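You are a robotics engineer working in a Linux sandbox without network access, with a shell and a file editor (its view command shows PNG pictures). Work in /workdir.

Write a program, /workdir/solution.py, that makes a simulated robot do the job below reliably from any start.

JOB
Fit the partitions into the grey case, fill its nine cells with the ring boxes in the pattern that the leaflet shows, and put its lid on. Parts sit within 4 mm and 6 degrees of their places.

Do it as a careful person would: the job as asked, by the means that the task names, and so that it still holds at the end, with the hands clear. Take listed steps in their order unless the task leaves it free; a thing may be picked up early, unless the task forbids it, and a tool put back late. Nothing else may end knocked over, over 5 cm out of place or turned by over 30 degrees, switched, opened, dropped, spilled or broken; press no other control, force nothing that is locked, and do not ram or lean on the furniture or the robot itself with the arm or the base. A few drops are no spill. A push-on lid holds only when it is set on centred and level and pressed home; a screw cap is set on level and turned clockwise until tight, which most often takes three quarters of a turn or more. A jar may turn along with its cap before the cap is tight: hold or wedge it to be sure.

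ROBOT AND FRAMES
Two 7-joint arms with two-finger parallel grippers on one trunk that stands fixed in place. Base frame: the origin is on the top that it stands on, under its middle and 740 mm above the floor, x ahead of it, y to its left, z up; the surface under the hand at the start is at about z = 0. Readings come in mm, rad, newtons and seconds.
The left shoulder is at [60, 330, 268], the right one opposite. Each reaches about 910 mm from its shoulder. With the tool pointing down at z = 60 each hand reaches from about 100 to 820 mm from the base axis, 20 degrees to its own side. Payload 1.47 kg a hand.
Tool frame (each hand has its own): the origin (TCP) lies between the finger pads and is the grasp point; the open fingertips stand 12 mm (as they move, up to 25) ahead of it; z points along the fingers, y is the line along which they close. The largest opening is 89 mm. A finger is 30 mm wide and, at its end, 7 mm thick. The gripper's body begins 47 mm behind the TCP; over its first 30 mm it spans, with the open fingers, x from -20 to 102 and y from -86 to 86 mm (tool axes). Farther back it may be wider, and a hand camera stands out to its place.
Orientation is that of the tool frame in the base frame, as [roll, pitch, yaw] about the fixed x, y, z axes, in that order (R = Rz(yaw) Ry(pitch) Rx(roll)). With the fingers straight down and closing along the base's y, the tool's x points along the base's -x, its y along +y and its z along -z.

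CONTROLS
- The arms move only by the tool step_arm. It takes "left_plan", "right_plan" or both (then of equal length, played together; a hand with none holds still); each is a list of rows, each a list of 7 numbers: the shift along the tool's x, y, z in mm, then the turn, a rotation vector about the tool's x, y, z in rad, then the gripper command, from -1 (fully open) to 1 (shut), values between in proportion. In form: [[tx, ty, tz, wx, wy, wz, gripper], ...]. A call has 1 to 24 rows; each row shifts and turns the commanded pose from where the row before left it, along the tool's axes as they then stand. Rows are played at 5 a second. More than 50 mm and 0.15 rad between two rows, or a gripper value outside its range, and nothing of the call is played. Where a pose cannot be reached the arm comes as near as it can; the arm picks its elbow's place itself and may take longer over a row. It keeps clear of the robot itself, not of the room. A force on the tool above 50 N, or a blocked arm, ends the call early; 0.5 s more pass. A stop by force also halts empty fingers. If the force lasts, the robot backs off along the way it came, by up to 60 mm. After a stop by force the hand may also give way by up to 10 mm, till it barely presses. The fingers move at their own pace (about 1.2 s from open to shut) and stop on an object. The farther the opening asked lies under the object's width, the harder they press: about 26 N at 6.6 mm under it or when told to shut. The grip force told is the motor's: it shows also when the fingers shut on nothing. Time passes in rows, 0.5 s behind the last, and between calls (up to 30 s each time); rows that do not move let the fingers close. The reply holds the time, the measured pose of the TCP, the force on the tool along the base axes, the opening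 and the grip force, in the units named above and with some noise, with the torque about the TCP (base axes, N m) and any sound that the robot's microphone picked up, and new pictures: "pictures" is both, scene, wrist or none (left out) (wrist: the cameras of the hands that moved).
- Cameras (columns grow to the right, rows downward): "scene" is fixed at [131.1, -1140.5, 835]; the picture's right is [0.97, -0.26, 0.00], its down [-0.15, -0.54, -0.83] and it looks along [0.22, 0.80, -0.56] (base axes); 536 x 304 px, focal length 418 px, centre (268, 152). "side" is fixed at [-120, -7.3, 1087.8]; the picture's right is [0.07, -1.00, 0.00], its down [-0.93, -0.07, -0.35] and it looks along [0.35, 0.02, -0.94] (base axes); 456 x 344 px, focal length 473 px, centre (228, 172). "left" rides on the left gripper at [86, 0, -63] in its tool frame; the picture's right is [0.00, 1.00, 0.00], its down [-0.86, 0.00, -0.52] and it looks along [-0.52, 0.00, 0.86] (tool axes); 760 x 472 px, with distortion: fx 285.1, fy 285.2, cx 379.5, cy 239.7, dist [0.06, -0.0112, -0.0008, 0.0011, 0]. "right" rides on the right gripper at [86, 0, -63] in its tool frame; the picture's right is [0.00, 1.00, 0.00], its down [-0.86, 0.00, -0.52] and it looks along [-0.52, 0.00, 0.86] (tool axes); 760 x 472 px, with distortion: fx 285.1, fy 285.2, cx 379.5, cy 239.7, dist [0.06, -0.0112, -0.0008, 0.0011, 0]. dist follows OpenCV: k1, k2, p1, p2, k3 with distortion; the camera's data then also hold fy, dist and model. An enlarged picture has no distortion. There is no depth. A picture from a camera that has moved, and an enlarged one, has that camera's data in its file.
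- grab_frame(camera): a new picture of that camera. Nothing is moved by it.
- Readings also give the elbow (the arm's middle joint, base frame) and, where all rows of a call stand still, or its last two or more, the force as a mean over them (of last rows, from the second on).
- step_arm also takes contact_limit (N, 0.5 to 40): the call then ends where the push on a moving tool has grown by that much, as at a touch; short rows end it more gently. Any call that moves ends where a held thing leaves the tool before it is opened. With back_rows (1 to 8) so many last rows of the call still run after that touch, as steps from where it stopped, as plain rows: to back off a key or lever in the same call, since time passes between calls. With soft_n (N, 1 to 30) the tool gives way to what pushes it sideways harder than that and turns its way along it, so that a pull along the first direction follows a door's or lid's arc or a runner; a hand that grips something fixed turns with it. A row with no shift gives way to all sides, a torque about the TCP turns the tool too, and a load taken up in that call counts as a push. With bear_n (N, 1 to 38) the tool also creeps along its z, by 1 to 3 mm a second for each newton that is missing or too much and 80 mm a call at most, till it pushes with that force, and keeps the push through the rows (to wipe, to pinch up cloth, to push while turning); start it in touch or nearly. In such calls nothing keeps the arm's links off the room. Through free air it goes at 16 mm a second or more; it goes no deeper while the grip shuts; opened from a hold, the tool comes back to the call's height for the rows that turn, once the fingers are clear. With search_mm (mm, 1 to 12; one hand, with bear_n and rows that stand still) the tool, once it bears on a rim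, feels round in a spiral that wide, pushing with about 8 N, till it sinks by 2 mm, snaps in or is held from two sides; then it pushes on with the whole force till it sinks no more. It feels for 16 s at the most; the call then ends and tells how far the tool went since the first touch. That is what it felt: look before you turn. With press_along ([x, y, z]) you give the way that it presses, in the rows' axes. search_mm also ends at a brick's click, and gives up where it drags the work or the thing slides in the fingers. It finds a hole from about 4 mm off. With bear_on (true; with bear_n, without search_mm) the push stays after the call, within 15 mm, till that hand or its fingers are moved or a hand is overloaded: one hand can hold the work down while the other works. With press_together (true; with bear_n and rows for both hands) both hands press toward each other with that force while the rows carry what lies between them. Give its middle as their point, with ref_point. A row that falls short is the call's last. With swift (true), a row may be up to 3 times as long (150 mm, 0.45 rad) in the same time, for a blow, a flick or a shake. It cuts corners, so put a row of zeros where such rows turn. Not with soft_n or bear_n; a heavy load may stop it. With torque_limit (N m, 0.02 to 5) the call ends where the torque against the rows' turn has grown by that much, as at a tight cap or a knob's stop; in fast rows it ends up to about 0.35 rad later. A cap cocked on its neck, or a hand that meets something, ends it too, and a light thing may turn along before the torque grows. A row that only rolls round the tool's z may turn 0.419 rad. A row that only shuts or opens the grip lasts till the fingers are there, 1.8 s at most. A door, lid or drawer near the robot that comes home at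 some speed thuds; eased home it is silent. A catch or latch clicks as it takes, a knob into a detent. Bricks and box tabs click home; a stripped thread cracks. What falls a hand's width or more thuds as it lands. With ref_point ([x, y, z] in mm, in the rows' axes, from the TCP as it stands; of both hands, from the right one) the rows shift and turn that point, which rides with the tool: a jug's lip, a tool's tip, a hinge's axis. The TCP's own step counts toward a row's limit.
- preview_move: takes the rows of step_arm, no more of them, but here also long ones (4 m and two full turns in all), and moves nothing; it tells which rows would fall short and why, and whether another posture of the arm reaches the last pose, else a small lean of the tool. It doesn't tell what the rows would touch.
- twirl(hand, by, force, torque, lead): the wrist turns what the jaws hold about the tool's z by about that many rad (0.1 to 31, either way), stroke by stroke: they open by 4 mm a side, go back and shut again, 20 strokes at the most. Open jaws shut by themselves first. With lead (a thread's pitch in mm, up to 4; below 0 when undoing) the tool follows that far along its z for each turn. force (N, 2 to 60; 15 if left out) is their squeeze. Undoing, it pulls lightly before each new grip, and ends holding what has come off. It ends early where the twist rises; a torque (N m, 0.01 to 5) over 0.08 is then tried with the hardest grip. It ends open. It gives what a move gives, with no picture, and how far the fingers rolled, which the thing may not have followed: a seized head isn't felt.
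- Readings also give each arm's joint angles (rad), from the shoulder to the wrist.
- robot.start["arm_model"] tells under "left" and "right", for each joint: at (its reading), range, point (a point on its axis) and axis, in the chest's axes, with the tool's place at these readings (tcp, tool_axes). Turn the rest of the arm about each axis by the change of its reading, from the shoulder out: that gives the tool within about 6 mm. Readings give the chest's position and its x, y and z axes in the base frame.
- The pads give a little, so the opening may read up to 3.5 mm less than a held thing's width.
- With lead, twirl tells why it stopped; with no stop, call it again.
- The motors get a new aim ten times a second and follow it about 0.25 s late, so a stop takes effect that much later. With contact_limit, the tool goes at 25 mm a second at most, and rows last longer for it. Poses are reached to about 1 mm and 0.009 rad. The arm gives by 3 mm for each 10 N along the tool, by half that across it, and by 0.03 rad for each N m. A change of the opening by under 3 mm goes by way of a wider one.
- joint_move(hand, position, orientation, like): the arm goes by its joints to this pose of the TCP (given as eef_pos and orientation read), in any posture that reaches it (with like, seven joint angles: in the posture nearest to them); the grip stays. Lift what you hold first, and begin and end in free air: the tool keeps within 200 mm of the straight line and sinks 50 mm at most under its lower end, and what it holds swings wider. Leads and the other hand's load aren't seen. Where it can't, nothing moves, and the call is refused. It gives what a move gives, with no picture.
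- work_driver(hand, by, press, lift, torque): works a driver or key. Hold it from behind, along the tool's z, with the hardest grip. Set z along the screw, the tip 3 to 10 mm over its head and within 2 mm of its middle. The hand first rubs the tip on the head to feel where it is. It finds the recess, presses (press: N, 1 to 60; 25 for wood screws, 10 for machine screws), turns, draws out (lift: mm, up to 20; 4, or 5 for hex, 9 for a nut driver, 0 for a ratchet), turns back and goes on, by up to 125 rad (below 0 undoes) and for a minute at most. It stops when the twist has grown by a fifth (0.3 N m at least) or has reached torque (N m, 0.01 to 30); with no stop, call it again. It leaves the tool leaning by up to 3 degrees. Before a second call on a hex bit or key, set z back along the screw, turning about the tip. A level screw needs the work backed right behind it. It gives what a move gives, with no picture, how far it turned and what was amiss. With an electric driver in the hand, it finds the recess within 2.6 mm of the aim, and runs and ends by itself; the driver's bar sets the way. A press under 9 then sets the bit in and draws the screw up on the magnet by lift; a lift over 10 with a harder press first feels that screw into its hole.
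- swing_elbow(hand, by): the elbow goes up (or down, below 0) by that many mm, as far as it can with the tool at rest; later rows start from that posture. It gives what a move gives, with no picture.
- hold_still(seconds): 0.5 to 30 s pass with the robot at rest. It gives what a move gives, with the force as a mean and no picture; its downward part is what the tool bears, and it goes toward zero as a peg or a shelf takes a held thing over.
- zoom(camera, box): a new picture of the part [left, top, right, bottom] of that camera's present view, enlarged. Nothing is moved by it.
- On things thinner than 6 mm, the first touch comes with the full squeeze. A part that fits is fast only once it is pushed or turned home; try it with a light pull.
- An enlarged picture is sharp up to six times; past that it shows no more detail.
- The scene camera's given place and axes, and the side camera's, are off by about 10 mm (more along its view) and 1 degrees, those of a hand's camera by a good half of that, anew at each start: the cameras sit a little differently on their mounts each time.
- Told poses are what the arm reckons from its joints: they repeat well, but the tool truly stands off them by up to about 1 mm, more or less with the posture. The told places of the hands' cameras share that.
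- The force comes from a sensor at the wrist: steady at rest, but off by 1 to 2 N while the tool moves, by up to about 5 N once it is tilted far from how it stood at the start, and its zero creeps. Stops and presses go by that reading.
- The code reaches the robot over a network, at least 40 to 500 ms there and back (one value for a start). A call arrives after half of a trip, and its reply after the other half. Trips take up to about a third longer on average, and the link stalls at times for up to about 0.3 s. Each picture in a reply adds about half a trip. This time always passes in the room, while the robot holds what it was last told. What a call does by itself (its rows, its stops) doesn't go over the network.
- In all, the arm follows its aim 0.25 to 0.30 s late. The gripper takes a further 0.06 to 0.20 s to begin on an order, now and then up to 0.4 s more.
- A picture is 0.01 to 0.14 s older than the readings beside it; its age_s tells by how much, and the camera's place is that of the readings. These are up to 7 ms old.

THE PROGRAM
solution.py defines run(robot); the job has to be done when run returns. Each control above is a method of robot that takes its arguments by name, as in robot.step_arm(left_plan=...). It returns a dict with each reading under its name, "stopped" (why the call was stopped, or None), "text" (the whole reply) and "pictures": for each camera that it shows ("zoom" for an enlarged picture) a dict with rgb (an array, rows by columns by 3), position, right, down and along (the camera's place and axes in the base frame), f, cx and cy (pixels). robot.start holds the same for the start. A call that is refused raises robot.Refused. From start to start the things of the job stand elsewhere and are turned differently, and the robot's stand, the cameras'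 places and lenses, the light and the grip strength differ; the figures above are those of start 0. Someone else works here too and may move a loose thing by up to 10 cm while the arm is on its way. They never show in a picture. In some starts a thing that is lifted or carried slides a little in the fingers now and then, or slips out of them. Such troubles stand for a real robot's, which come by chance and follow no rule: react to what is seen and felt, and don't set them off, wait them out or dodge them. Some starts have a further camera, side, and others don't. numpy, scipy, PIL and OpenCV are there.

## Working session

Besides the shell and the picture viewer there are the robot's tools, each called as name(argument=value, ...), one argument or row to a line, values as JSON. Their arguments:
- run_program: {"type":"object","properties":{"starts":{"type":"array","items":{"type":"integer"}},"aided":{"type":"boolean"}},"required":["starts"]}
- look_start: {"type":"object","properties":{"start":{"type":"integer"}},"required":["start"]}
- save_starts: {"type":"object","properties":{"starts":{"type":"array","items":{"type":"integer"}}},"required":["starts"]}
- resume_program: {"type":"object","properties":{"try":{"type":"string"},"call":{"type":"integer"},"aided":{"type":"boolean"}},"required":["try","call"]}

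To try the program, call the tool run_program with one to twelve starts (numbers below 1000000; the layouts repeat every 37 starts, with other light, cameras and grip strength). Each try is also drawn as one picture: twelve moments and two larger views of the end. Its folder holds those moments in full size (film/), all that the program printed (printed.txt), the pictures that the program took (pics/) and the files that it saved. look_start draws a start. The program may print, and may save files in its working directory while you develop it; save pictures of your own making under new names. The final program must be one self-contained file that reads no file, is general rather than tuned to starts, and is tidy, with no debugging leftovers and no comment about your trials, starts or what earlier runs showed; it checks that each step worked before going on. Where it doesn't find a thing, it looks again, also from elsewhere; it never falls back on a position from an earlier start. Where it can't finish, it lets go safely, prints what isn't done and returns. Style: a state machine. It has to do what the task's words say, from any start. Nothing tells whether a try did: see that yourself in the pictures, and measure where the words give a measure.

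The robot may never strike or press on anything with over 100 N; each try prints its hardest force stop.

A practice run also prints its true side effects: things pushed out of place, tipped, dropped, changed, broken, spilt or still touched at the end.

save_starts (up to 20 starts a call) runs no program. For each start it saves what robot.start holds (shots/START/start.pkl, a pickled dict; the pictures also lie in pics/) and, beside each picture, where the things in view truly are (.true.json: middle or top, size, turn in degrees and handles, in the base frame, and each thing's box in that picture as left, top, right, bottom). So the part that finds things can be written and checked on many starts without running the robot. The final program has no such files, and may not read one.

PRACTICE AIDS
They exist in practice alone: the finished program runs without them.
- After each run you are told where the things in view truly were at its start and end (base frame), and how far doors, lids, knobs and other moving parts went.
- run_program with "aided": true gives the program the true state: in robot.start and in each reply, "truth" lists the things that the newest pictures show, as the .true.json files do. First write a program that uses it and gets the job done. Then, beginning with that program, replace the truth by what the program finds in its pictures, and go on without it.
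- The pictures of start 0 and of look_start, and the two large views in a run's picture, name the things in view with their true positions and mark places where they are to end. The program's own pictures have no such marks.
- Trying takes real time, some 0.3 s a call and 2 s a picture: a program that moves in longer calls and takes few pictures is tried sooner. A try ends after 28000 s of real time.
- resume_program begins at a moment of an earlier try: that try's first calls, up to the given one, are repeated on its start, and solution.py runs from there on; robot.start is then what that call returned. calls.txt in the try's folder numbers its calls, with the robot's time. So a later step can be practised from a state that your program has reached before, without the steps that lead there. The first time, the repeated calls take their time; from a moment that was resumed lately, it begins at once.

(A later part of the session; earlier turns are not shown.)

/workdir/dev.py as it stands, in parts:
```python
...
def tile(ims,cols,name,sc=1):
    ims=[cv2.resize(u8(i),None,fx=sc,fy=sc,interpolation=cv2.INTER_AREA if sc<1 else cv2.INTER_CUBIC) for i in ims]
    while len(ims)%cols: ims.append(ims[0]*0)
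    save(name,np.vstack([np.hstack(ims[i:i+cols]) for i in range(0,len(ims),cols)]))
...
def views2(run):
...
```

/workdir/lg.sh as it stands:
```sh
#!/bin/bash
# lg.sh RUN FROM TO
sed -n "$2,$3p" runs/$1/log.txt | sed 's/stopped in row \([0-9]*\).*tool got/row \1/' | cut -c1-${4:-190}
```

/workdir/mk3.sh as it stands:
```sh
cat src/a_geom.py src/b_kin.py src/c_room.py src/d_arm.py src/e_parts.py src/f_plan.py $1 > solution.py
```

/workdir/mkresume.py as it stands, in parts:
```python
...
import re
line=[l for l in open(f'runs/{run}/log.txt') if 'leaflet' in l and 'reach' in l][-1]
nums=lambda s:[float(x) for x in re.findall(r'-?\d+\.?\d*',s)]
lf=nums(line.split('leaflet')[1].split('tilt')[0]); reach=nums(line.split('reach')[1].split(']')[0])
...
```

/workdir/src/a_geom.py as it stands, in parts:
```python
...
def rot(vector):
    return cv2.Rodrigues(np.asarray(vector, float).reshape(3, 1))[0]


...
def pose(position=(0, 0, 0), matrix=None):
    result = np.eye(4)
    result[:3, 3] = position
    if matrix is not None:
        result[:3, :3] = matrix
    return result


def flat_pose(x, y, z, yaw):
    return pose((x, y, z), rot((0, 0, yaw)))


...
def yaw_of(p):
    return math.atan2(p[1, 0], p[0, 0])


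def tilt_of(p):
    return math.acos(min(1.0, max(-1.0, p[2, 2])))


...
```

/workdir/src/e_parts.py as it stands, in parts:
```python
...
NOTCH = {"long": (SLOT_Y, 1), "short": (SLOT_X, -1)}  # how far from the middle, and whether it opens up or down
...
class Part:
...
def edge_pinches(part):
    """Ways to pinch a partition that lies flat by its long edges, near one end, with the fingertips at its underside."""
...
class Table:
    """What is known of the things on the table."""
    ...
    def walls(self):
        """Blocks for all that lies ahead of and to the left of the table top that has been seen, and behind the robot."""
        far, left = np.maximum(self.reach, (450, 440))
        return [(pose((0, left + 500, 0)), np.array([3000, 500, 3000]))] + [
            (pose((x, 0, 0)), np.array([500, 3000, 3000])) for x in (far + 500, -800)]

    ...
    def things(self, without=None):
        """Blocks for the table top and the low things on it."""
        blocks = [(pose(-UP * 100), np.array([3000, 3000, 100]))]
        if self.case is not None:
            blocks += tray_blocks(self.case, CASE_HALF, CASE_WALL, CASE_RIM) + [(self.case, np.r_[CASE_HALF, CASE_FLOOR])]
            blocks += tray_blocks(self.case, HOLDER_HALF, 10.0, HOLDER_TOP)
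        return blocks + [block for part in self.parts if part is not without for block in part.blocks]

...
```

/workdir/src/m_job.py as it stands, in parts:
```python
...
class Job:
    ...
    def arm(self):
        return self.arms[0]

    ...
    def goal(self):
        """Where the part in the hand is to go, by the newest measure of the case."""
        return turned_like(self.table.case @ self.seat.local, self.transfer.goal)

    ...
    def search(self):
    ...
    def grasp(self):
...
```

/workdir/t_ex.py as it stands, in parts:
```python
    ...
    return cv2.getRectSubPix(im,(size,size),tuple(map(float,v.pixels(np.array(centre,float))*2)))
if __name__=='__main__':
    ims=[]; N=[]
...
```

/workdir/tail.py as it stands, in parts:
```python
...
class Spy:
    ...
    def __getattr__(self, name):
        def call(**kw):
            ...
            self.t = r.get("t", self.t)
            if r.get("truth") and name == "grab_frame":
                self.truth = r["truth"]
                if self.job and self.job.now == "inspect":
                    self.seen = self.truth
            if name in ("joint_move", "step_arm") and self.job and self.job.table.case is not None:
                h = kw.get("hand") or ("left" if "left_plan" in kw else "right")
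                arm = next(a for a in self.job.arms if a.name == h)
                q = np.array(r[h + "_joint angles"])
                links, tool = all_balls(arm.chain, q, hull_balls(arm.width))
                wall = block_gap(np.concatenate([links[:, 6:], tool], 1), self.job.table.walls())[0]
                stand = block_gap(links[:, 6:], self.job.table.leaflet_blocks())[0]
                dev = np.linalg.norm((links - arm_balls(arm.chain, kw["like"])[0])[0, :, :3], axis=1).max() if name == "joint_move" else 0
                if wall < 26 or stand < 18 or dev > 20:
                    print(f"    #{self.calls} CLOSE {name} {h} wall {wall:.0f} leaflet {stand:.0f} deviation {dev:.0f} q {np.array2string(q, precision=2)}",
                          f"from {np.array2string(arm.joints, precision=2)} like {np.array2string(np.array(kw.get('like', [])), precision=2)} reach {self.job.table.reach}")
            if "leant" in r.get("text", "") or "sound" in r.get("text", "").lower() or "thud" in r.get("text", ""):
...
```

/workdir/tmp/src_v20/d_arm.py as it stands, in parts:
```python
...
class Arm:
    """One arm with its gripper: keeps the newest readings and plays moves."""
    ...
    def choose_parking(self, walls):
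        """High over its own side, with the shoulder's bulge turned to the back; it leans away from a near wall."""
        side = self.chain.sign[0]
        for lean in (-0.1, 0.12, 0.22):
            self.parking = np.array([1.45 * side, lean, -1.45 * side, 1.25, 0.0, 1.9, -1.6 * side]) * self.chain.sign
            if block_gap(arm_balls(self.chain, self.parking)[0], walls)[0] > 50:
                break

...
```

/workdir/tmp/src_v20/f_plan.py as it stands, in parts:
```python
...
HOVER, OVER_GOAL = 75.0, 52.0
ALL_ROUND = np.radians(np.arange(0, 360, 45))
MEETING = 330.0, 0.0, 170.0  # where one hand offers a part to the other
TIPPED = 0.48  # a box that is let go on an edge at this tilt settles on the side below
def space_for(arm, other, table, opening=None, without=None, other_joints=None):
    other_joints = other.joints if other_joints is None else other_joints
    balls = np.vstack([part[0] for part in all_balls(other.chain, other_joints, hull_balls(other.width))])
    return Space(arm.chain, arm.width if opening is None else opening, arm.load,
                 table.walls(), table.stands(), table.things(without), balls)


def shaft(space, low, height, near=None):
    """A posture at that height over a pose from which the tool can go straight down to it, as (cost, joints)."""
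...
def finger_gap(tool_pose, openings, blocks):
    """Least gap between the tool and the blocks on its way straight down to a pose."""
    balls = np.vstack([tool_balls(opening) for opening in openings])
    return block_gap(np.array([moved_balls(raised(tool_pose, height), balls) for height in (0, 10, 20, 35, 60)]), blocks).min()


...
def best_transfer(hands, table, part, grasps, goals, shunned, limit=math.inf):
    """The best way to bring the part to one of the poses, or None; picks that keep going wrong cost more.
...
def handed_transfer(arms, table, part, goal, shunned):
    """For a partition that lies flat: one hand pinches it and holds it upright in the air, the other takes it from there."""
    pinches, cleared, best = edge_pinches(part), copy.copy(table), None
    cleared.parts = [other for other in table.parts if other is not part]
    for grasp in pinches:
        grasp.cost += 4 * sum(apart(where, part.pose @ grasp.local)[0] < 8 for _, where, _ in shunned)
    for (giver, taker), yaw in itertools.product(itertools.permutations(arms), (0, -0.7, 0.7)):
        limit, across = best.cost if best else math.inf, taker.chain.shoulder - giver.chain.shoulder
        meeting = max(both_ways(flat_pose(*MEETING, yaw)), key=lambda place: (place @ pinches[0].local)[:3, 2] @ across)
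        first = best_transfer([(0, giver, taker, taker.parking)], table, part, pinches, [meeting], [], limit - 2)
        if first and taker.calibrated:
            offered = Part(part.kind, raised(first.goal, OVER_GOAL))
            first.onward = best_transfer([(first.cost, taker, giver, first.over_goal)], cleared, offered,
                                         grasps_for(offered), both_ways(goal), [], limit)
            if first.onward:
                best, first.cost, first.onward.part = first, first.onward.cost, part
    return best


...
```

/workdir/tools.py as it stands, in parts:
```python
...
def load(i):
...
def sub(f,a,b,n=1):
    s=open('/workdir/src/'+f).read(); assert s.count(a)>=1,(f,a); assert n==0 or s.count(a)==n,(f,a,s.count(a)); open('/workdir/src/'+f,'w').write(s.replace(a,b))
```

```bash
cd /workdir && cat t_dev.py; grep -h CLOSE runs/04[2-5]*/log.txt | cut -c1-330 | head -30
```

```text
from dev import *
import re
S={}
for f in sorted(glob.glob('runs/0[2-9]*/log.txt')):
    run=f.split('/')[1]; lay=int(run.split('start')[1])%37
    state=''
    for l in open(f):
        if l.startswith('['): state=l.split('] ')[-1].strip()
        m=re.search(r'#(\d+) CLOSE joint_move (\w+) wall (\S+) leaflet \S+ deviation (\d+) q \[(.*?)\]',l)
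        if m and int(m[4])>20 and int(m[1])>3:
            if 0 not in S: S[0]=load(0)[0]
            s=S[0]; ch=Chain(s['arm_model'][m[2]],s['chest position']); q=np.array([float(x) for x in m[5].split()])
            sp=Space(ch,40,np.zeros((0,4)),[],[],[],np.array([[0,0,5000,1.]]))
            sl=sp.slack(q[None],True)[0]
            lim=np.minimum(q-ch.low,ch.high-q)
            print(run,m[1],state,m[2],'wall',m[3],'dev',m[4],'post',round(sl[2]),'self',round(sl[3]),'limit',lim.argmin(),round(lim.min(),2),q, 'STOP' if re.search(f'#{m[1]} stopped',open(f).read()) else '')
    #89 CLOSE joint_move left wall 201 leaflet 420 deviation 28 q [ 1.2  -0.02  0.29  2.4   0.01  0.76  1.05]
    #200 CLOSE joint_move right wall 132 leaflet 225 deviation 37 q [ 0.71 -0.02 -0.18  1.79  0.02  1.32 -1.05]
    #92 CLOSE joint_move left wall 41 leaflet 502 deviation 21 q [ 2.25 -0.64 -0.34  2.16 -0.2   1.59  1.96]
    #93 CLOSE joint_move left wall 36 leaflet 371 deviation 41 q [ 2.57 -1.13 -0.41  2.46 -0.43  1.95  1.04]
    #94 CLOSE joint_move left wall 45 leaflet 438 deviation 22 q [ 2.63 -0.95  0.07  2.44  0.15  1.94  0.34]
    #95 CLOSE joint_move left wall 40 leaflet 427 deviation 22 q [ 2.63 -1.    0.08  2.63  0.16  1.79  0.33]
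    #107 CLOSE joint_move left wall 149 leaflet 430 deviation 22 q [ 0.96 -0.03  0.2   2.    0.6   1.04  1.68]
    #314 CLOSE joint_move right wall 103 leaflet 218 deviation 25 q [-0.04 -0.04  0.04  2.04  0.01  1.13  2.35]
    #80 CLOSE joint_move left wall 45 leaflet 433 deviation 21 q [ 2.6  -0.95  0.04  2.62  0.11  1.77  0.27]
    #136 CLOSE joint_move left wall 52 leaflet 275 deviation 22 q [-1.07 -0.62  0.81  2.38  0.46  1.26 -2.1 ]
    #139 CLOSE joint_move left wall 106 leaflet 350 deviation 31 q [-1.06 -1.11  0.59  2.45  0.71  1.81 -1.44]
    #140 CLOSE joint_move left wall 14 leaflet 450 deviation 470 q [ 0.11 -1.33  0.21  2.22 -0.18  2.11  0.5 ]
    #136 CLOSE joint_move left wall 238 leaflet 434 deviation 21 q [ 1.86 -1.04  0.09  2.35 -0.19  1.98  0.64]
    #148 CLOSE joint_move right wall 206 leaflet 326 deviation 47 q [ 0.42 -0.03  0.16  1.59  0.31  1.46  0.04] from [0.74 0.04 0.45 1.92 0.58 1.02 1.71] like [ 1.1  -0.03 -0.5   1.58  0.29  1.46  0.05] reach [743.6 483.8]
```

```bash
cd /workdir && python t_dev.py | awk '{for(i=1;i<=NF;i++) if($i=="dev" && $(i+1)>60) print}' | cut -c1-200; echo; cat runs/0[2-4]*/calls.txt | grep -c joint_move; grep -h REFUSED runs/0[3-4]*/log.txt | cut -c1-150 | head -40
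```

```text
032_start20 61 hand_over right wall 182 dev 87 post 119 self 29 limit 3 0.39 [ 2.2  -1.14 -0.5   2.77  0.8   2.28 -0.98] 
035_start0 472 carry right wall 41 dev 121 post 181 self 59 limit 5 0.77 [-0.05 -0.78 -0.71  1.06  0.15  2.34  0.21] 
036_start0 365 search right wall 108 dev 127 post 193 self 99 limit 6 0.36 [ 0.21  0.72  0.1   0.81 -0.28  1.62 -2.69] STOP
036_start0 567 search right wall 93 dev 84 post 198 self 103 limit 3 1.14 [-0.04  0.51 -0.13  1.09  0.07  1.53 -0.95] STOP
036_start0 568 search right wall 94 dev 279 post 198 self 108 limit 3 1.34 [-0.02  0.38 -0.01  1.29  0.18  1.4  -0.64] STOP
036_start0 588 search right wall 88 dev 147 post 192 self 116 limit 6 1.22 [ 0.39  0.36 -0.43  1.46 -0.01  1.1  -1.83] STOP
036_start0 676 search right wall 85 dev 94 post 199 self 110 limit 6 0.86 [-0.06  0.44  0.12  1.2   0.18  1.32  2.19] STOP
036_start0 684 search left wall 87 dev 78 post 193 self 113 limit 6 0.69 [ 0.29  0.45 -0.46  1.28 -0.03  1.22 -2.36] STOP
036_start0 687 search right wall 85 dev 122 post 192 self 118 limit 6 1.25 [ 0.39  0.34 -0.46  1.52  0.03  1.01 -1.8 ] STOP
036_start0 709 search left wall 86 dev 100 post 192 self 114 limit 3 1.42 [ 0.33  0.36 -0.39  1.37  0.28  1.2   1.58] STOP
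036_start0 727 search right wall 104 dev 218 post 172 self 53 limit 5 0.67 [-0.25 -0.85 -0.12  1.88  0.57  2.44  0.16] 
036_start6 384 examine left wall 157 dev 301 post 108 self 54 limit 0 0.06 [ 2.99 -0.89  0.08  1.89  2.52 -1.18 -2.29] 
036_start6 385 examine left wall 143 dev 93 post -4 self 106 limit 6 0.37 [ 2.5  -0.98 -0.01  2.04  2.5  -0.2  -2.68] 
036_start6 391 examine left wall 99 dev 216 post 128 self 59 limit 0 0.49 [ 2.56 -0.8   0.53  1.99  2.12 -1.1  -2.41] 
036_start6 557 search left wall 153 dev 255 post 194 self 100 limit 3 0.92 [ 0.16  0.58 -0.56  0.87  0.33  1.6   0.87] STOP
036_start6 657 search left wall 148 dev 375 post 194 self 112 limit 3 1.26 [ 0.15  0.45  0.15  1.21 -0.18  1.26 -1.46] STOP
036_start6 871 search left wall 160 dev 498 post 196 self 111 limit 3 0.47 [ 0.05  0.58 -0.67  0.42  0.28  1.28 -1.51] STOP
036_start6 872 search left wall 149 dev 325 post 197 self 113 limit 3 0.6 [ 0.03  0.57 -0.64  0.55  0.26  1.24 -1.71] STOP
036_start6 873 search left wall 147 dev 643 post 195 self 113 limit 3 0.68 [ 0.08  0.53 -0.64  0.63  0.23  1.21 -1.74] STOP
037_start7 481 carry left wall 259 dev 246 post 199 self 120 limit 6 0.92 [0.73 0.07 0.2  2.19 0.02 0.89 2.13] STOP
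044_start12 140 search left wall 14 dev 470 post 185 self 74 limit 1 0.69 [ 0.11 -1.33  0.21  2.22 -0.18  2.11  0.5 ] STOP

6708
    #161 REFUSED joint_move left [ 222.5 -313.2  233.6] it found no way there; nothing moved
    #162 REFUSED joint_move left [ 222.5 -313.2  233.6] it found no way there; nothing moved
    #164 REFUSED joint_move left [ 222.5 -313.2  233.6] it found no way there; nothing moved
    #165 REFUSED joint_move left [ 222.5 -313.2  233.6] it found no way there; nothing moved
    #156 REFUSED joint_move left [319.3 423.5  87.7] it found no way there; nothing moved
    #158 REFUSED joint_move left [319.3 423.5 217.7] it found no way there; nothing moved
    #159 REFUSED joint_move left [319.3 423.5 307.6] it found no way there; nothing moved
    #160 REFUSED joint_move left [319.3 423.5 307.6] it found no way there; nothing moved
    #162 REFUSED joint_move left [319.3 423.5  87.7] it found no way there; nothing moved
    #164 REFUSED joint_move left [319.3 423.5 217.7] it found no way there; nothing moved
    #165 REFUSED joint_move left [319.3 423.5 307.6] it found no way there; nothing moved
    #166 REFUSED joint_move left [319.3 423.5 307.6] it found no way there; nothing moved
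    #168 REFUSED joint_move left [465.9 209.  309.2] it found no way there; nothing moved
    #170 REFUSED joint_move left [319.3 423.5 217.7] it found no way there; nothing moved
    #171 REFUSED joint_move left [319.3 423.5 307.6] it found no way there; nothing moved
    #172 REFUSED joint_move left [319.3 423.5 307.6] it found no way there; nothing moved
    #174 REFUSED joint_move left [481.  198.9 334.8] it found no way there; nothing moved
    #175 REFUSED joint_move left [319.3 423.5 217.7] it found no way there; nothing moved
    #176 REFUSED joint_move left [319.3 423.5 307.6] it found no way there; nothing moved
    #177 REFUSED joint_move left [319.3 423.5 307.6] it found no way there; nothing moved
    #179 REFUSED joint_move left [483.6 196.4 340. ] it found no way there; nothing moved
    #180 REFUSED joint_move left [319.3 423.5 217.7] it found no way there; nothing moved
    #181 REFUSED joint_move left [319.3 423.5 307.6] it found no way there; nothing moved
    #182 REFUSED joint_move left [319.3 423.5 307.6] it found no way there; nothing moved
    #184 REFUSED joint_move left [488.4 192.5 347. ] it found no way there; nothing moved
    #185 REFUSED joint_move left [319.3 423.5 217.7] it found no way there; nothing moved
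    #186 REFUSED joint_move left [319.3 423.5 307.6] it found no way there; nothing moved
    #187 REFUSED joint_move left [319.3 423.5 307.6] it found no way there; nothing moved
    #189 REFUSED joint_move left [491.6 189.7 352.1] it found no way there; nothing moved
    #190 REFUSED joint_move left [435.7 209.6 439.2] it found no way there; nothing moved
    #191 REFUSED joint_move left [319.3 423.5 307.6] it found no way there; nothing moved
    #192 REFUSED joint_move left [319.3 423.5 307.6] it found no way there; nothing moved
    #194 REFUSED joint_move left [493.  189.  353.9] it found no way there; nothing moved
    #195 REFUSED joint_move left [436.7 209.2 441.2] it found no way there; nothing moved
    #196 REFUSED joint_move left [319.3 423.5 307.6] it found no way there; nothing moved
    #197 REFUSED joint_move left [319.3 423.5 307.6] it found no way there; nothing moved
    #199 REFUSED joint_move left [492.8 189.1 353.9] it found no way there; nothing moved
    #200 REFUSED joint_move left [436.5 209.3 441.1] it found no way there; nothing moved
    #201 REFUSED joint_move left [319.3 423.5 307.6] it found no way there; nothing moved
    #202 REFUSED joint_move left [319.3 423.5 307.6] it found no way there; nothing moved
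```

```bash
cd /workdir && cat > t_lean.py <<'E'
from dev import *
import re
def setup(run,idx,done):
    L=views2(run); r=L[idx]
    s=load(int(run.split('start')[1])%37)[0]
    class R: start=s
    arms=[Arm(R,n,dict(s)) for n in ('right','left')]
    t=Table(); t.case=r['case']; t.leaflet=r['leaflet']; t.fence=r['fence']
    line=[l for l in open(f'runs/{run}/log.txt') if 'leaflet' in l and 'reach' in l and 'case' in l][-1]
    t.reach=np.array([float(x) for x in re.findall(r'-?\d+\.?\d*',line.split('reach')[1].split(']')[0])])
    t.parts=[Part(k,p,c) for k,c,p in r['known']]
    for a in arms:
        a.calibrated=True; a.choose_parking(t.walls()); a.readings[a.name+'_joint angles']=a.parking
    return L,arms,t
if __name__=='__main__':
  for run,idx,done in (('044_start20',23,1),('044_start12',29,3)):
    L,arms,t=setup(run,idx,done)
    print(run,'case',t.case[:3,3])
    for p in t.parts:
        if p.kind in NOTCH: print(p,p.pose[:3,3],math.degrees(yaw_of(p.pose)),math.degrees(tilt_of(p.pose)),p.pose[2,:3])
    p=[p for p in t.parts if p.kind in NOTCH and tilt_of(p.pose)>0.4][0]
    around=t.things(p)
    for g in edge_pinches(p):
        pick=p.pose@g.local
        gaps=[finger_gap(pick,(g.opening,g.width),[b]) for b in around]
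        print(pick[:3,3],g.opening,'gap',round(min(gaps),1),'block',np.argmin(gaps),around[np.argmin(gaps)][0][:3,3],[round(shaft(space_for(a,o,t,g.opening,p,o.parking),pick,HOVER)[0],1) for a,o in (arms,arms[::-1])])
    print(handed_transfer(arms,t,p,t.case@t.seats[done].local,[]))
    ims=[L[i]['view']().rgb for i in range(idx-5,idx-1)]
    tile(ims,2,f'h{idx}.png',0.8)
E
python t_lean.py
```

```text
044_start20 case [315.71 389.99   0.  ]
short partition [247.04 133.91  17.  ] -90.46420831275624 8.537736462515939e-07 [-0.  0.  1.]
short partition [281.04 133.79  17.  ] -90.5015272165214 0.0 [-0.  0.  1.]
long partition [343.8  389.86  15.11] 89.54531935800767 0.566254618439108 [-0.01 -0.    1.  ]
long partition [290.68 267.64  20.77] 22.81745827276557 104.77579781566978 [ 0.16  0.95 -0.26]
[368.53 300.39  55.83] 32.0 gap 4.8 block 4 [315.01 288.     0.  ] [np.float64(1.1), np.float64(0.8)]
[378.54 304.6   57.54] 32.0 gap 6.5 block 1 [399.71 389.42   0.  ] [np.float64(1.3), np.float64(0.8)]
[353.96 294.26  53.34] 32.0 gap 1.4 block 21 [343.8  389.86  15.11] [np.float64(0.9), np.float64(0.8)]
[373.99 302.69  56.76] 27.0 gap 5.8 block 4 [315.01 288.     0.  ] [np.float64(1.2), np.float64(0.8)]
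[368.53 300.39  55.83] 32.0 gap 4.8 block 4 [315.01 288.     0.  ] [np.float64(1.1), np.float64(0.6)]
[378.54 304.6   57.54] 32.0 gap 6.5 block 1 [399.71 389.42   0.  ] [np.float64(1.3), np.float64(0.6)]
[353.96 294.26  53.34] 32.0 gap 1.4 block 21 [343.8  389.86  15.11] [np.float64(0.9), np.float64(0.7)]
[373.99 302.69  56.76] 27.0 gap 5.8 block 4 [315.01 288.     0.  ] [np.float64(1.2), np.float64(0.6)]
[212.83 234.88  29.24] 32.0 gap 4.2 block 0 [  -0.   -0. -100.] [np.float64(0.6), np.float64(2.5)]
[202.81 230.67  27.53] 32.0 gap 2.5 block 0 [  -0.   -0. -100.] [np.float64(0.7), np.float64(2.7)]
[227.4  241.01  31.73] 32.0 gap 1.6 block 13 [247.04 133.91  17.  ] [np.float64(0.6), np.float64(2.4)]
[207.36 232.58  28.31] 27.0 gap 3.3 block 0 [  -0.   -0. -100.] [np.float64(0.7), np.float64(2.6)]
[212.83 234.88  29.24] 32.0 gap 4.2 block 0 [  -0.   -0. -100.] [np.float64(0.6), np.float64(2.5)]
[202.81 230.67  27.53] 32.0 gap 2.5 block 0 [  -0.   -0. -100.] [np.float64(0.7), np.float64(2.6)]
[227.4  241.01  31.73] 32.0 gap 1.6 block 13 [247.04 133.91  17.  ] [np.float64(0.6), np.float64(2.4)]
[207.36 232.58  28.31] 27.0 gap 3.3 block 0 [  -0.   -0. -100.] [np.float64(0.7), np.float64(2.6)]
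None
044_start12 case [ 363.96 -110.15    0.  ]
short partition [ 295.65 -364.39   17.  ] -90.0102739950216 0.0 [-0.  0.  1.]
long partition [ 392.09 -110.35   15.71] 89.8342562022039 0.32252680215553375 [-0.01 -0.    1.  ]
long partition [ 336.27 -109.28   17.89] 89.74287952652868 0.4186079322371037 [-0.01 -0.    1.  ]
short partition [ 368.28 -250.81   18.38] 134.82702978740159 98.99999777266532 [ 0.17 -0.97 -0.16]
[ 321.41 -203.65   52.88] 32.0 gap -1.4 block 22 [ 336.27 -109.28   17.89] [np.float64(0.7), np.float64(0.5)]
[ 313.77 -195.97   54.79] 32.0 gap 0.3 block 22 [ 336.27 -109.28   17.89] [np.float64(0.8), np.float64(0.5)]
[ 332.52 -214.83   50.12] 32.0 gap -1.3 block 22 [ 336.27 -109.28   17.89] [np.float64(0.7), np.float64(0.5)]
[ 317.25 -199.46   53.92] 27.0 gap -0.6 block 22 [ 336.27 -109.28   17.89] [np.float64(0.8), np.float64(0.5)]
[ 321.41 -203.65   52.88] 32.0 gap -1.4 block 22 [ 336.27 -109.28   17.89] [np.float64(0.8), np.float64(0.7)]
[ 313.77 -195.97   54.79] 32.0 gap 0.3 block 22 [ 336.27 -109.28   17.89] [np.float64(0.8), np.float64(0.7)]
[ 332.52 -214.83   50.12] 32.0 gap -1.3 block 22 [ 336.27 -109.28   17.89] [np.float64(0.7), np.float64(0.8)]
[ 317.25 -199.46   53.92] 27.0 gap -0.6 block 22 [ 336.27 -109.28   17.89] [np.float64(0.8), np.float64(0.7)]
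[ 415.15 -297.96   29.52] 32.0 gap 4.5 block 0 [  -0.   -0. -100.] [np.float64(0.6), inf]
[ 422.78 -305.64   27.62] 32.0 gap 2.6 block 0 [  -0.   -0. -100.] [np.float64(0.6), inf]
[ 404.04 -286.78   32.29] 32.0 gap 7.3 block 0 [  -0.   -0. -100.] [np.float64(0.7), np.float64(1.1)]
[ 419.31 -302.15   28.49] 27.0 gap 3.5 block 0 [  -0.   -0. -100.] [np.float64(0.6), inf]
[ 415.15 -297.96   29.52] 32.0 gap 4.5 block 0 [  -0.   -0. -100.] [np.float64(0.7), inf]
[ 422.78 -305.64   27.62] 32.0 gap 2.6 block 0 [  -0.   -0. -100.] [np.float64(0.7), inf]
[ 404.04 -286.78   32.29] 32.0 gap 7.3 block 0 [  -0.   -0. -100.] [np.float64(0.7), np.float64(1.5)]
[ 419.31 -302.15   28.49] 27.0 gap 3.5 block 0 [  -0.   -0. -100.] [np.float64(0.7), inf]
None
```

```bash
cd /workdir && cat > t_lean2.py <<'E'
import t_lean, dev
from t_lean import *
for run,idx,done in (('044_start20',23,1),('044_start12',29,3)):
    L,arms,t=setup(run,idx,done)
    p=[p for p in t.parts if p.kind in NOTCH and tilt_of(p.pose)>0.4][0]
    for z in (170,200,230,260,300):
        dev.MEETING=(330.,0.,z); t0=time.time()
        b=handed_transfer(arms,t,p,t.case@t.seats[done].local,[])
        print(run,z,b and (round(b.cost,1),b.arm.name,(b.goal@b.grasp.local)[:3,2]),round(time.time()-t0,1))
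    import copy
    for roll in (60,70,80,90,100,110,120):
        q=Part(p.kind,flat_pose(250,-50+t.case[1,3]*0-150*(t.case[1,3]<0),8,0.4)@pose(matrix=rot((math.radians(roll),0,0))))
        t2=copy.copy(t); t2.parts=[q]
        out=[]
        for z in (170,230,260,300):
            dev.MEETING=(330.,0.,z)
            b=handed_transfer(arms,t2,q,t.case@t.seats[done].local,[]); out.append(b and round(b.cost,1))
        print('  roll',roll,out)
E
python t_lean2.py
```

```text
044_start20 170 None 0.9
044_start20 200 None 0.9
044_start20 230 (np.float64(6.9), 'right', array([0.73, 0.63, 0.26])) 1.3
044_start20 260 (np.float64(6.7), 'left', array([-0.16, -0.95,  0.26])) 1.3
044_start20 300 (np.float64(6.7), 'left', array([-0.16, -0.95,  0.26])) 1.2
  roll 60 [np.float64(6.9), np.float64(6.1), np.float64(5.6), np.float64(5.6)]
  roll 70 [np.float64(5.7), np.float64(5.4), np.float64(5.4), np.float64(4.6)]
  roll 80 [np.float64(6.3), np.float64(5.5), np.float64(5.7), np.float64(5.3)]
  roll 90 [np.float64(6.7), np.float64(6.0), np.float64(5.9), np.float64(5.6)]
  roll 100 [None, np.float64(5.9), np.float64(5.9), np.float64(5.8)]
  roll 110 [None, np.float64(7.5), np.float64(6.2), np.float64(5.9)]
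  roll 120 [None, None, None, np.float64(6.8)]
044_start12 170 None 0.5
044_start12 200 (np.float64(5.8), 'right', array([-0.76,  0.63,  0.16])) 0.5
044_start12 230 (np.float64(5.6), 'right', array([-0.76,  0.63,  0.16])) 0.5
044_start12 260 (np.float64(5.5), 'right', array([-0.76,  0.63,  0.16])) 0.5
044_start12 300 (np.float64(5.5), 'right', array([-0.76,  0.63,  0.16])) 0.5
  roll 60 [np.float64(15.3), np.float64(14.4), np.float64(15.0), np.float64(15.0)]
  roll 70 [np.float64(7.1), np.float64(7.2), np.float64(7.1), np.float64(7.2)]
  roll 80 [np.float64(6.0), np.float64(6.0), np.float64(6.5), np.float64(5.9)]
  roll 90 [np.float64(5.7), np.float64(5.8), np.float64(5.8), np.float64(5.8)]
  roll 100 [None, np.float64(5.0), np.float64(5.1), np.float64(5.3)]
  roll 110 [None, np.float64(6.3), np.float64(5.0), np.float64(5.2)]
  roll 120 [None, None, None, np.float64(5.6)]
```

View /workdir/tmp/h23.png

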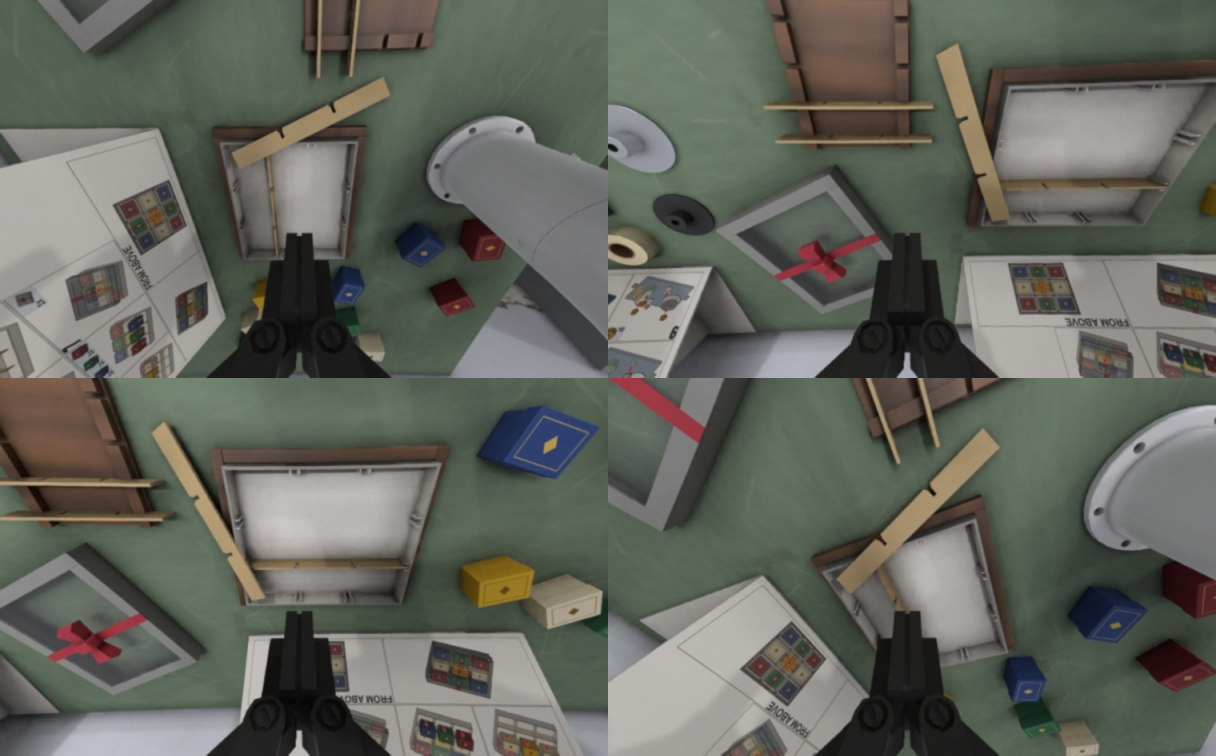

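```bash
cd /workdir && cp -r src tmp/src_v21 && python - <<'E'
from tools import *
sub('f_plan.py','MEETING = 330.0, 0.0, 170.0  # where one hand offers a part to the other','MEETINGS = (330.0, 0.0, 170.0), (330.0, 0.0, 290.0)  # where one hand may offer a part to the other')
sub('f_plan.py','for (giver, taker), yaw in itertools.product(itertools.permutations(arms), (0, -0.7, 0.7)):','for spot, (giver, taker), yaw in itertools.product(MEETINGS, itertools.permutations(arms), (0, -0.7, 0.7)):')
sub('f_plan.py','flat_pose(*MEETING, yaw)','flat_pose(*spot, yaw)')
sub('f_plan.py','best_transfer([(0, giver, taker, taker.parking)]','best_transfer([(spot[2] / 60, giver, taker, taker.parking)]')
E
cat > t_srch.py <<'E'
import glob,re,collections
C=collections.Counter()
for f in sorted(glob.glob('runs/0[234]*/log.txt')):
    L=open(f).read().split('\n'); known=0; prev=''; out=[]; lost=False
    for i,l in enumerate(L):
        m=re.search(r'saw \d+, known (\d+)',l)
        if m: known=int(m[1]); lost=False
        if l.startswith('['):
            st=l.split('] ')[-1]
            if st in('recover','set_aside','inspect','examine'): lost=True
            if st=='search':
                C['search']+=1
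                if known>=14 and not lost: out.append(i+1); C['full']+=1
    if out: print(f.split('/')[1],out[:12])
print(C)
E
python t_srch.py; cat src/g_view.py src/i_see.py
```

```text
034_start0 [382, 456, 461, 467, 517, 520, 525, 530, 535, 540, 545, 550]
034_start6 [477, 483, 488, 517, 523, 528, 537, 545, 550, 558, 563, 569]
036_start0 [1014, 1019]
036_start6 [1323, 1337, 1349, 1362, 1367, 1377, 1384, 1396]
040_start13 [168]
040_start17 [76, 82, 112]
040_start18 [75, 81, 107]
042_start34 [180, 186, 191, 196, 200, 204, 208, 214, 219, 228, 232, 238]
044_start12 [235, 239, 244, 248, 253, 257, 259, 263, 269]
044_start20 [157, 161, 165, 170, 180, 185, 190, 194, 198]
045_start12 [225, 231, 236, 241, 247, 251, 255, 260, 262, 268, 270]
Counter({'search': 482, 'full': 128})


# ---------------------------------------------------------------- pictures

# The tints of each material, from its sheen to its shade.
TINTS = {"table": [(-0.14, -0.15), (-0.19, -0.18)], "grey": [(0.0, 0.0), (0.02, -0.02)],
         "cream": [(0.05, -0.12), (0.05, -0.18)], "card": [(0.12, -0.24), (0.15, -0.33), (0.17, -0.42)],
         "wood": [(0.16, -0.08), (0.22, -0.14), (0.36, -0.22)], "red": [(0.5, 0.08), (0.9, 0.12)],
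         "green": [(-0.4, -0.23), (-0.7, -0.33)], "blue": [(-0.14, 0.28), (-0.35, 0.5)],
         "yellow": [(0.21, -0.8), (0.23, -1.2)]}
BOX_COLOURS = sorted({colour for row in PATTERN for colour in row})


def tint_of(rgb):
    """Red and blue against green, as logarithms: the same in light and in shade."""
    level = np.log(rgb + 3.0)
    return level[..., ::2] - level[..., 1:2]


def share(rgb, *materials):
    """From 0 to 1: how surely each colour is that of one of the materials."""
    tint = tint_of(rgb)
    red, blue = tint[..., 0], tint[..., 1]
    own, rest = (np.sqrt(functools.reduce(np.minimum, [
        (red - r) ** 2 + (blue - b) ** 2 for name, tints in TINTS.items() if (name in materials) == chosen
        for r, b in tints])) for chosen in (True, False))
    return np.clip(0.5 + (rest - own) / (rest + own + 1e-6), 0, 1)


def white_balance(rgb):
    """Gains that give the green table top its usual tint."""
    small = cv2.resize(rgb, None, fx=0.25, fy=0.25, interpolation=cv2.INTER_AREA).reshape(-1, 3)
    tint = tint_of(small.astype(float))
    green = (np.abs(tint.mean(1) + 0.25) < 0.16) & (tint[:, 0] < -0.02) & (small[:, 1] > 40)
    red, blue = np.exp(np.array(TINTS["table"][0]) - np.median(tint[green], 0)) if green.mean() > 0.02 else (1, 1)
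    return np.array([red, 1, blue], np.float32)


class View:
    """A picture of a hand camera, with where it was taken from."""

    def __init__(self, picture, arm):
        if arm.gains is None:
            arm.gains = white_balance(picture["rgb"])
        self.arm, self.width = arm, arm.width
        self.rgb = cv2.GaussianBlur(picture["rgb"].astype(np.float32) * arm.gains, (0, 0), 0.7)
        self.rgb *= 100 / max(10.0, np.median(self.rgb[::4, ::4, 1]))
        self.told = camera_pose(picture)
        self.tool = self.told @ inverse(arm.mount)
        self.focal = np.array([picture["f"], picture.get("fy", picture["f"])])
        self.centre = np.array([picture["cx"], picture["cy"]])
        self.dist = np.array(picture.get("dist", np.zeros(5)), float)

    @property
    def camera(self):
        return self.told @ nudge(self.arm.mount_error)

    @property
    def eye(self):
        return self.camera[:3, 3]

    def pixels(self, points, camera=None):
        """Where the points show; far outside the picture for those that are behind or beside the camera."""
        local = apply(inverse(self.camera if camera is None else camera), points)
        depth = np.maximum(local[..., 2], 1e-3)
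        x, y = local[..., 0] / depth, local[..., 1] / depth
        square = np.minimum(x * x + y * y, 3.0)
        k1, k2, p1, p2, k3 = self.dist
        gain = 1 + square * (k1 + square * (k2 + square * k3))
        x, y = np.clip(x, -3, 3), np.clip(y, -3, 3)
        return np.stack([x * gain + 2 * p1 * x * y + p2 * (square + 2 * x * x),
                         y * gain + 2 * p2 * x * y + p1 * (square + 2 * y * y)], -1) * self.focal + self.centre

    def rays(self, pixels):
        matrix = np.array([[self.focal[0], 0, self.centre[0]], [0, self.focal[1], self.centre[1]], [0, 0, 1]])
        flat = cv2.undistortPoints(np.asarray(pixels, float).reshape(-1, 1, 2), matrix, self.dist)[:, 0]
        return np.column_stack([flat, np.ones(len(flat))]) @ self.camera[:3, :3].T

    def on_level(self, pixels, z):
        """Where the pixels' rays meet the level z; nan for those that do not go down."""
        rays = self.rays(pixels)
        return self.eye + rays * ((z - self.eye[2]) / np.where(rays[:, 2] < -0.05, rays[:, 2], np.nan))[:, None]

    def clear(self):
        """1 where the picture shows something other than the hand's own fingers."""
        balls = moved_balls(self.tool, hull_balls(self.width)[:8] + (0, 0, 0, 8))
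        near = np.zeros(self.rgb.shape[:2], np.uint8)
        for ball, pixel in zip(balls, self.pixels(balls[:, :3])):
            radius = self.focal[0] * 1.5 * ball[3] / np.linalg.norm(ball[:3] - self.eye)
            cv2.circle(near, tuple(int(value) for value in pixel), int(radius), 1, -1)
        smooth = cv2.blur(self.rgb, (3, 3))
        brightest = smooth.max(2)
        dark = (brightest < 52) & (brightest - smooth.min(2) < 5 + 0.1 * brightest)
        fingers = cv2.morphologyEx(near & dark, cv2.MORPH_CLOSE, np.ones((3, 3)))
        return 1 - cv2.dilate(cv2.morphologyEx(fingers, cv2.MORPH_OPEN, np.ones((5, 5))), np.ones((5, 5))).astype(np.float32)

    def at(self, pixels):
        """The colours at an array of pixels, and which of them are in clear view."""
        grid = pixels.reshape(-1, pixels.shape[-2], 2).astype(np.float32)
        colours = cv2.remap(self.rgb, grid, None, cv2.INTER_LINEAR).reshape(pixels.shape[:-1] + (3,))
        return colours, cv2.remap(self.clear, grid, None, cv2.INTER_LINEAR).reshape(pixels.shape[:-1]) > 0.99

    def sample(self, points):
        return self.at(self.pixels(points))

    def steepness(self, points):
        """The sine of the angle at which the camera looks down on the points."""
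        return (self.eye[2] - points[..., 2]) / np.linalg.norm(points - self.eye, axis=-1)


class Sheet:
    """A grid on a level plane: rows run along x, columns along y."""

    def __init__(self, centre, half, step):
        self.step = step
        offsets = [np.arange(-h, h + 0.01, step) for h in np.broadcast_to(half, 2)]
        self.points = np.stack([*np.meshgrid(*offsets, indexing="ij"), np.zeros([len(o) for o in offsets])], -1) + centre

    def peaks(self, score, least, spacing):
        """Row and column of the local maxima, the highest first."""
        size = int(spacing / self.step) | 1
        found = np.argwhere((score >= cv2.dilate(score, np.ones((size, size)))) & (score > least))
        return [tuple(cell) for cell in found[np.argsort(-score[tuple(found.T)])]]

    def layers(self, views, z, *cues):
        """What each cue says of the plane at height z, from the view that sees each cell most steeply; 0 where unseen."""
        points = self.points + UP * z
        colours, steepest = np.zeros(points.shape, np.float32), np.full(points.shape[:2], 0.4)
        for view in views:
            seen, clear = view.sample(points)
            steep = view.steepness(points) * clear
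            colours[steep > steepest] = seen[steep > steepest]
            steepest = np.maximum(steep, steepest)
        return [(cue(colours) * (steepest > 0.4)).astype(np.float32) for cue in cues]

    def match(self, patches, yaws, least, spacing):
        """Places where a pattern fits, as (score, pose), the best first.

        A patch is a layer, a weight and rectangles (x, y, half x, half y) over which the layer's mean is taken."""
        reach = max(math.hypot(abs(x) + half_x, abs(y) + half_y) for _, _, parts in patches for x, y, half_x, half_y in parts)
        offsets = Sheet((0, 0, 0), self.step * math.ceil(reach / self.step), self.step).points
        scores = []
        for yaw in yaws:
            local, total = offsets @ rot((0, 0, yaw)), 0
            for layer, weight, parts in patches:
                kernel = sum(np.clip(0.5 + (half_x - np.abs(local[..., 0] - x)) / self.step, 0, 1)
                             * np.clip(0.5 + (half_y - np.abs(local[..., 1] - y)) / self.step, 0, 1)
                             for x, y, half_x, half_y in parts)
                total = total + cv2.filter2D(layer, -1, weight * kernel / kernel.sum(), borderType=cv2.BORDER_CONSTANT)
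            scores.append(total)
        best, turn = np.max(scores, 0), np.argmax(scores, 0)
        return [(best[cell], flat_pose(*self.points[cell], yaws[turn[cell]])) for cell in self.peaks(best, least, spacing)]


# ---------------------------------------------------------------- finding things

ON_TABLE = np.array([15.0, 15.0, 0, 0, 0, 0.15])


def paper(rgb):
    return share(rgb, "grey", "cream") * np.clip((rgb[..., 1] - 70) / 30, 0, 1)


def signed(cue):
    return lambda rgb: 2 * cue(rgb) - 1


def bare_table(rgb):
    return (np.abs(tint_of(rgb) - np.mean(TINTS["table"], 0)).max(-1) < 0.075) * (rgb[..., 1] > 25) * 1.0


def sheet_under(views, step, reach=520):
    eyes = np.array([view.eye for view in views]) * (1, 1, 0)
    return Sheet((eyes.max(0) + eyes.min(0)) / 2, (eyes.max(0) - eyes.min(0))[:2] / 2 + reach, step)


def table_reach(view):
    """How far ahead and to the left bare table top is seen: there is no wall before that.

    Only wide areas count, since the leaflet has small green prints."""
    small = cv2.resize(view.rgb, None, fx=0.5, fy=0.5, interpolation=cv2.INTER_AREA)
    bare = cv2.morphologyEx(bare_table(cv2.blur(small, (3, 3))).astype(np.uint8), cv2.MORPH_OPEN, np.ones((7, 7)))
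    _, labels, sizes, _ = cv2.connectedComponentsWithStats(bare)
    bare *= sizes[labels, cv2.CC_STAT_AREA] > 2500
    points = view.on_level(np.argwhere(bare)[:, ::-1] * 2 + 0.5, 0) if bare.any() else np.zeros((0, 3))
    points = points[np.linalg.norm(points - view.eye, axis=1) < 2.6 * view.eye[2]]
    return np.sort(points[:, :2], 0)[-20] if len(points) > 100 else np.full(2, -math.inf)


def case_edges(eye):
    """The outer edge of the rim, but not where the wall under it shows as a sliver that would blur it."""
    edges = ring(rectangle(*CASE_HALF, CASE_RIM), mix(0, 0, 1), spacing=7)
    return [edge for edge in edges if not 0.012 < (eye - edge.points[0]) @ edge.out / (eye[2] - CASE_RIM) < 0.12 + eye[2] / 1500]


def fit_case(view, start, loose, blocks=()):
    """First by the border of its grey, which nothing inside the case can mimic, then by the rim's edge."""
    border = ring(rectangle(*CASE_HALF, CASE_RIM), of("grey", "cream"), spacing=10)
    rough = Fit([view], lambda eye: border, start, loose, (26, 12, 6), blocks)
    return Fit([view], case_edges, rough.pose, loose, (6, 3, 2), blocks)


def find_case(views, least=70):
    """The empty case, with at least so many points of its rim in view: a pale floor in a wooden holder on the table."""
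    sheet = sheet_under(views, 4.0)
    pale, = sheet.layers(views, CASE_RIM / 2, signed(paper))
    wood, bare = sheet.layers(views, HOLDER_TOP, lambda rgb: share(rgb, "wood"), signed(bare_table))
    patches = [(pale, 1.0, [(0, 0, *(CASE_HALF - 10))]), (wood, 1.0, frame_patch(*CASE_HALF, 12)),
               (bare, 0.5, frame_patch(*(HOLDER_HALF + 4), 12))]
    for _, place in sheet.match(patches, np.radians(np.arange(-84, 91, 6)), 0.7, 150)[:3]:
        view = min(views, key=lambda view: np.linalg.norm(view.pixels(place[:3, 3]) - view.centre + (0, 60)))
        for leeway in (1.0, 0.2):
            fit = fit_case(view, place, ON_TABLE + leeway * np.array([0, 0, 8, 0.01, 0.01, 0]))
            if fit.quality(least) > 0.7:
                fit.start = flat_pose(*place_on_level(view, fit.pose, 0), wrap(yaw_of(fit.pose), math.pi))
                return fit
    return None


def place_on_level(view, place, z):
    """The point at height z on the line from the camera through the pose."""
    return view.eye + (place[:3, 3] - view.eye) * (z - view.eye[2]) / (place[2, 3] - view.eye[2])


def find_leaflet(view, far_wall):
    """The foot of the leaflet's stand, as (score, pose): bare table in front and at both sides, paper behind."""
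    sheet = sheet_under([view], 4.0)
    pale, bare = sheet.layers([view], 0, signed(paper), signed(bare_table))
    half = LEAFLET_HALF_WIDTH
    patches = [(pale, 1.0, [(12, 0, 10, half)]), (pale, -0.5, [(-7, 0, 5, half)]), (bare, 0.3, [(-12, 0, 10, half)]),
               (pale, 0.3, [(8, side * (half - 12), 6, 10) for side in (1, -1)]),
               (pale, -0.3, [(6, side * (half + 16), 6, 10) for side in (1, -1)])]
    found = sheet.match(patches, np.radians(np.arange(-24, 25, 2)), 1.2, 300)
    return next((foot for foot in found if foot[1][0, 3] < far_wall - 80), (0.0, None))
```

```bash
cd /workdir && ./lg.sh 040_start17 55 125 170 | grep -v "^      " ; echo ------; ./lg.sh 040_start13 150 180 170| grep -v "^      "; echo; grep -n -i "joint_move\|refus" runs/047_start1003/calls.txt | sed -n 1,5p; cat runs/047_start1003/printed.txt
```

```text
    saw 4, known 13
    saw 3, known 13
    case [364.5  40.1   0. ] yaw 0.1 tilt 0.0 leaflet [530.9 157.8   0. ] yaw -2.0 tilt 0.0 reach [740.6 631.3] [('left', True, array([ 4.8,  4.2, -3.6, -0.6,  0.3, -0.4]
    cpu 20.9
[49s #18] choose
[49s #18] search
    pic 8 call 20 tool [497.2 486.3 240.1]
    saw 5, known 14
[64s #20] choose
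[64s #20] search
    pic 9 call 22 tool [207.4 314.4 268.2]
    saw 2, known 14
[69s #22] choose
[69s #22] search
    #23 REFUSED joint_move left [ 12.4 -24.7 240.2] it found no way there; nothing moved
    #26 REFUSED joint_move left [ 12.4 -24.7 240.2] it found no way there; nothing moved
    #28 REFUSED joint_move left [ 12.4 -24.7 240.2] it found no way there; nothing moved
    #29 REFUSED joint_move left [ 12.4 -24.7 240.2] it found no way there; nothing moved
search: no way was found for the left arm
[77s #29] recover
[77s #29] choose
    -> long partition at (28, 0) in the case: left cost 1.3 from [ 263.4 -214.8   17. ] yaw -89.9 tilt 0.0 grasp [20.  -0.  21.7] w 3 open 14.0 tilt 0
[77s #29] approach
    pic 10 call 33 tool [ 262.9 -234.6  113.3]
    measure long partition: [ 262.6 -215.    17. ] yaw -89.6 tilt 0.0 err [-0.4  0.   0. ] yaw 0.4
    saw 0, known 14
[84s #33] reach
[89s #34] grasp
[94s #36] carry
[97s #37] line_up
    pic 11 call 39 tool [391.6  20.9  67.9]
    held: [391.8  39.8  45.8] yaw -90.0 tilt 0.2 err [-0.2 -0.2 -0.2] yaw -0.0 vs expected [0.5 0.2 0. ] yaw -0.0 tilt 0.0
    case ok True moved [-0.3 -0.4] 0.02 err [-0.9 -0.2] 0.09
[99s #39] set_partition
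    #41 stopped step_arm: row 11 pos [392.2  23.6  62.7] F [ 0.2 -1.   0.4] w 2.7
    #42 stopped step_arm: row 12 pos [391.8  21.1  35.9] F [0.1 0.3 1.6] w 3.2
    lowered: gap -0.1 F [0.1 0.3 1.6] T [-3. -3. -7.]
[109s #42] release
[112s #44] verify
    pic 12 call 46 tool [330.5  21.4  95.7]
    case ok True moved [-0.5  0.2] 0.04 err [-0.4 -0. ] 0.12
    in_place True: [ 0.3 -0.7 -2. ] yaw -0.1 tilt 0.3
[114s #46] choose
[114s #46] search
    pic 13 call 48 tool [ 247.6 -224.5  240.1]
    saw 4, known 14
[117s #48] choose
    -> long partition at (-28, 0) in the case: left cost 1.4 from [ 229.  -214.8   17. ] yaw -89.8 tilt 0.0 grasp [20.  -0.  21.7] w 3 open 14.0 tilt 0
[117s #48] approach
    pic 14 call 52 tool [ 227.7 -235.1  113.6]
    measure long partition: [ 228.3 -215.2   17. ] yaw -89.8 tilt 0.0 err [-0.7 -0.2  0. ] yaw 0.2
    saw 0, known 14
[124s #52] reach
------
    case ok True moved [-0.1  0.1] -0.00 err [-0.2 -0.7] -0.05
[164s #79] set_partition
    #81 stopped step_arm: row 11 pos [366.  104.1  62.7] F [ 0.8 -0.3  0.3] w 2.7
    #82 stopped step_arm: row 11 pos [368.8 105.   37. ] F [-1.2  0.7  1.9] w 2.7
    lowered: gap 0.3 F [-1.2  0.7  1.9] T [  1. -14.   0.]
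[172s #82] release
[175s #84] verify
    pic 19 call 86 tool [368.5 163.8  96.9]
    case ok True moved [-0.4  0.1] -0.01 err [ 0.4 -0.6] -0.06
    in_place True: [ 0.1 -0.5  2.6] yaw 0.1 tilt 0.0
[177s #86] choose
[177s #86] search
    pic 20 call 89 tool [-47.2 254.3 268.5]
    saw 3, known 14
[181s #89] choose
[181s #89] search
    pic 21 call 92 tool [130.5 523.1 241.1]
    saw 7, known 15
[189s #92] choose
    -> blue ring box at (56, 68) in the case: left cost 1.2 from [473.1 315.   20. ] yaw 92.1 tilt 0.0 grasp [ 0.   0.  29.5] w 40.0 open 56.0 tilt 0
[189s #92] approach

1:1 3.8 s joint_move
2:2 4.8 s joint_move
4:4 6.3 s joint_move
6:6 11.9 s joint_move
8:8 15.9 s joint_move
search: no way was found for the left arm
reach: the blue ring box is no longer between the fingers
approach: the blue ring box is not where it was
The case is packed and its lid is on.
```

```bash
cd /workdir && ls -t *.py | head -50 | tr '\n' ' '; grep -l "route(" *.py
```

```text
t_srch.py t_lean2.py t_lean.py t_g3.py solution.py t_g2.py e9.py t_dev.py tail.py stage2.py t_acc2.py t_acc.py t_lid.py stage.py t_cj2.py t_cj.py t_stat.py t_ex3.py t_ex4.py t_ex2.py t_seam.py t_ex.py t_reach.py t_p.py rep3.py t_m.py dev.py mkresume.py t_hp.py t_h.py fake.py t_p12.py t_guard.py t_track2.py t_track.py t_route2.py t_route.py t_case.py t1.py e8.py tools.py t_f.py t_e.py t_d.py t_box.py t_flat.py t_cal.py t_c.py t_b2.py t_b.py e5.py
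e6.py
e9.py
solution.py
stage2.py
t_route.py
t_route2.py
```

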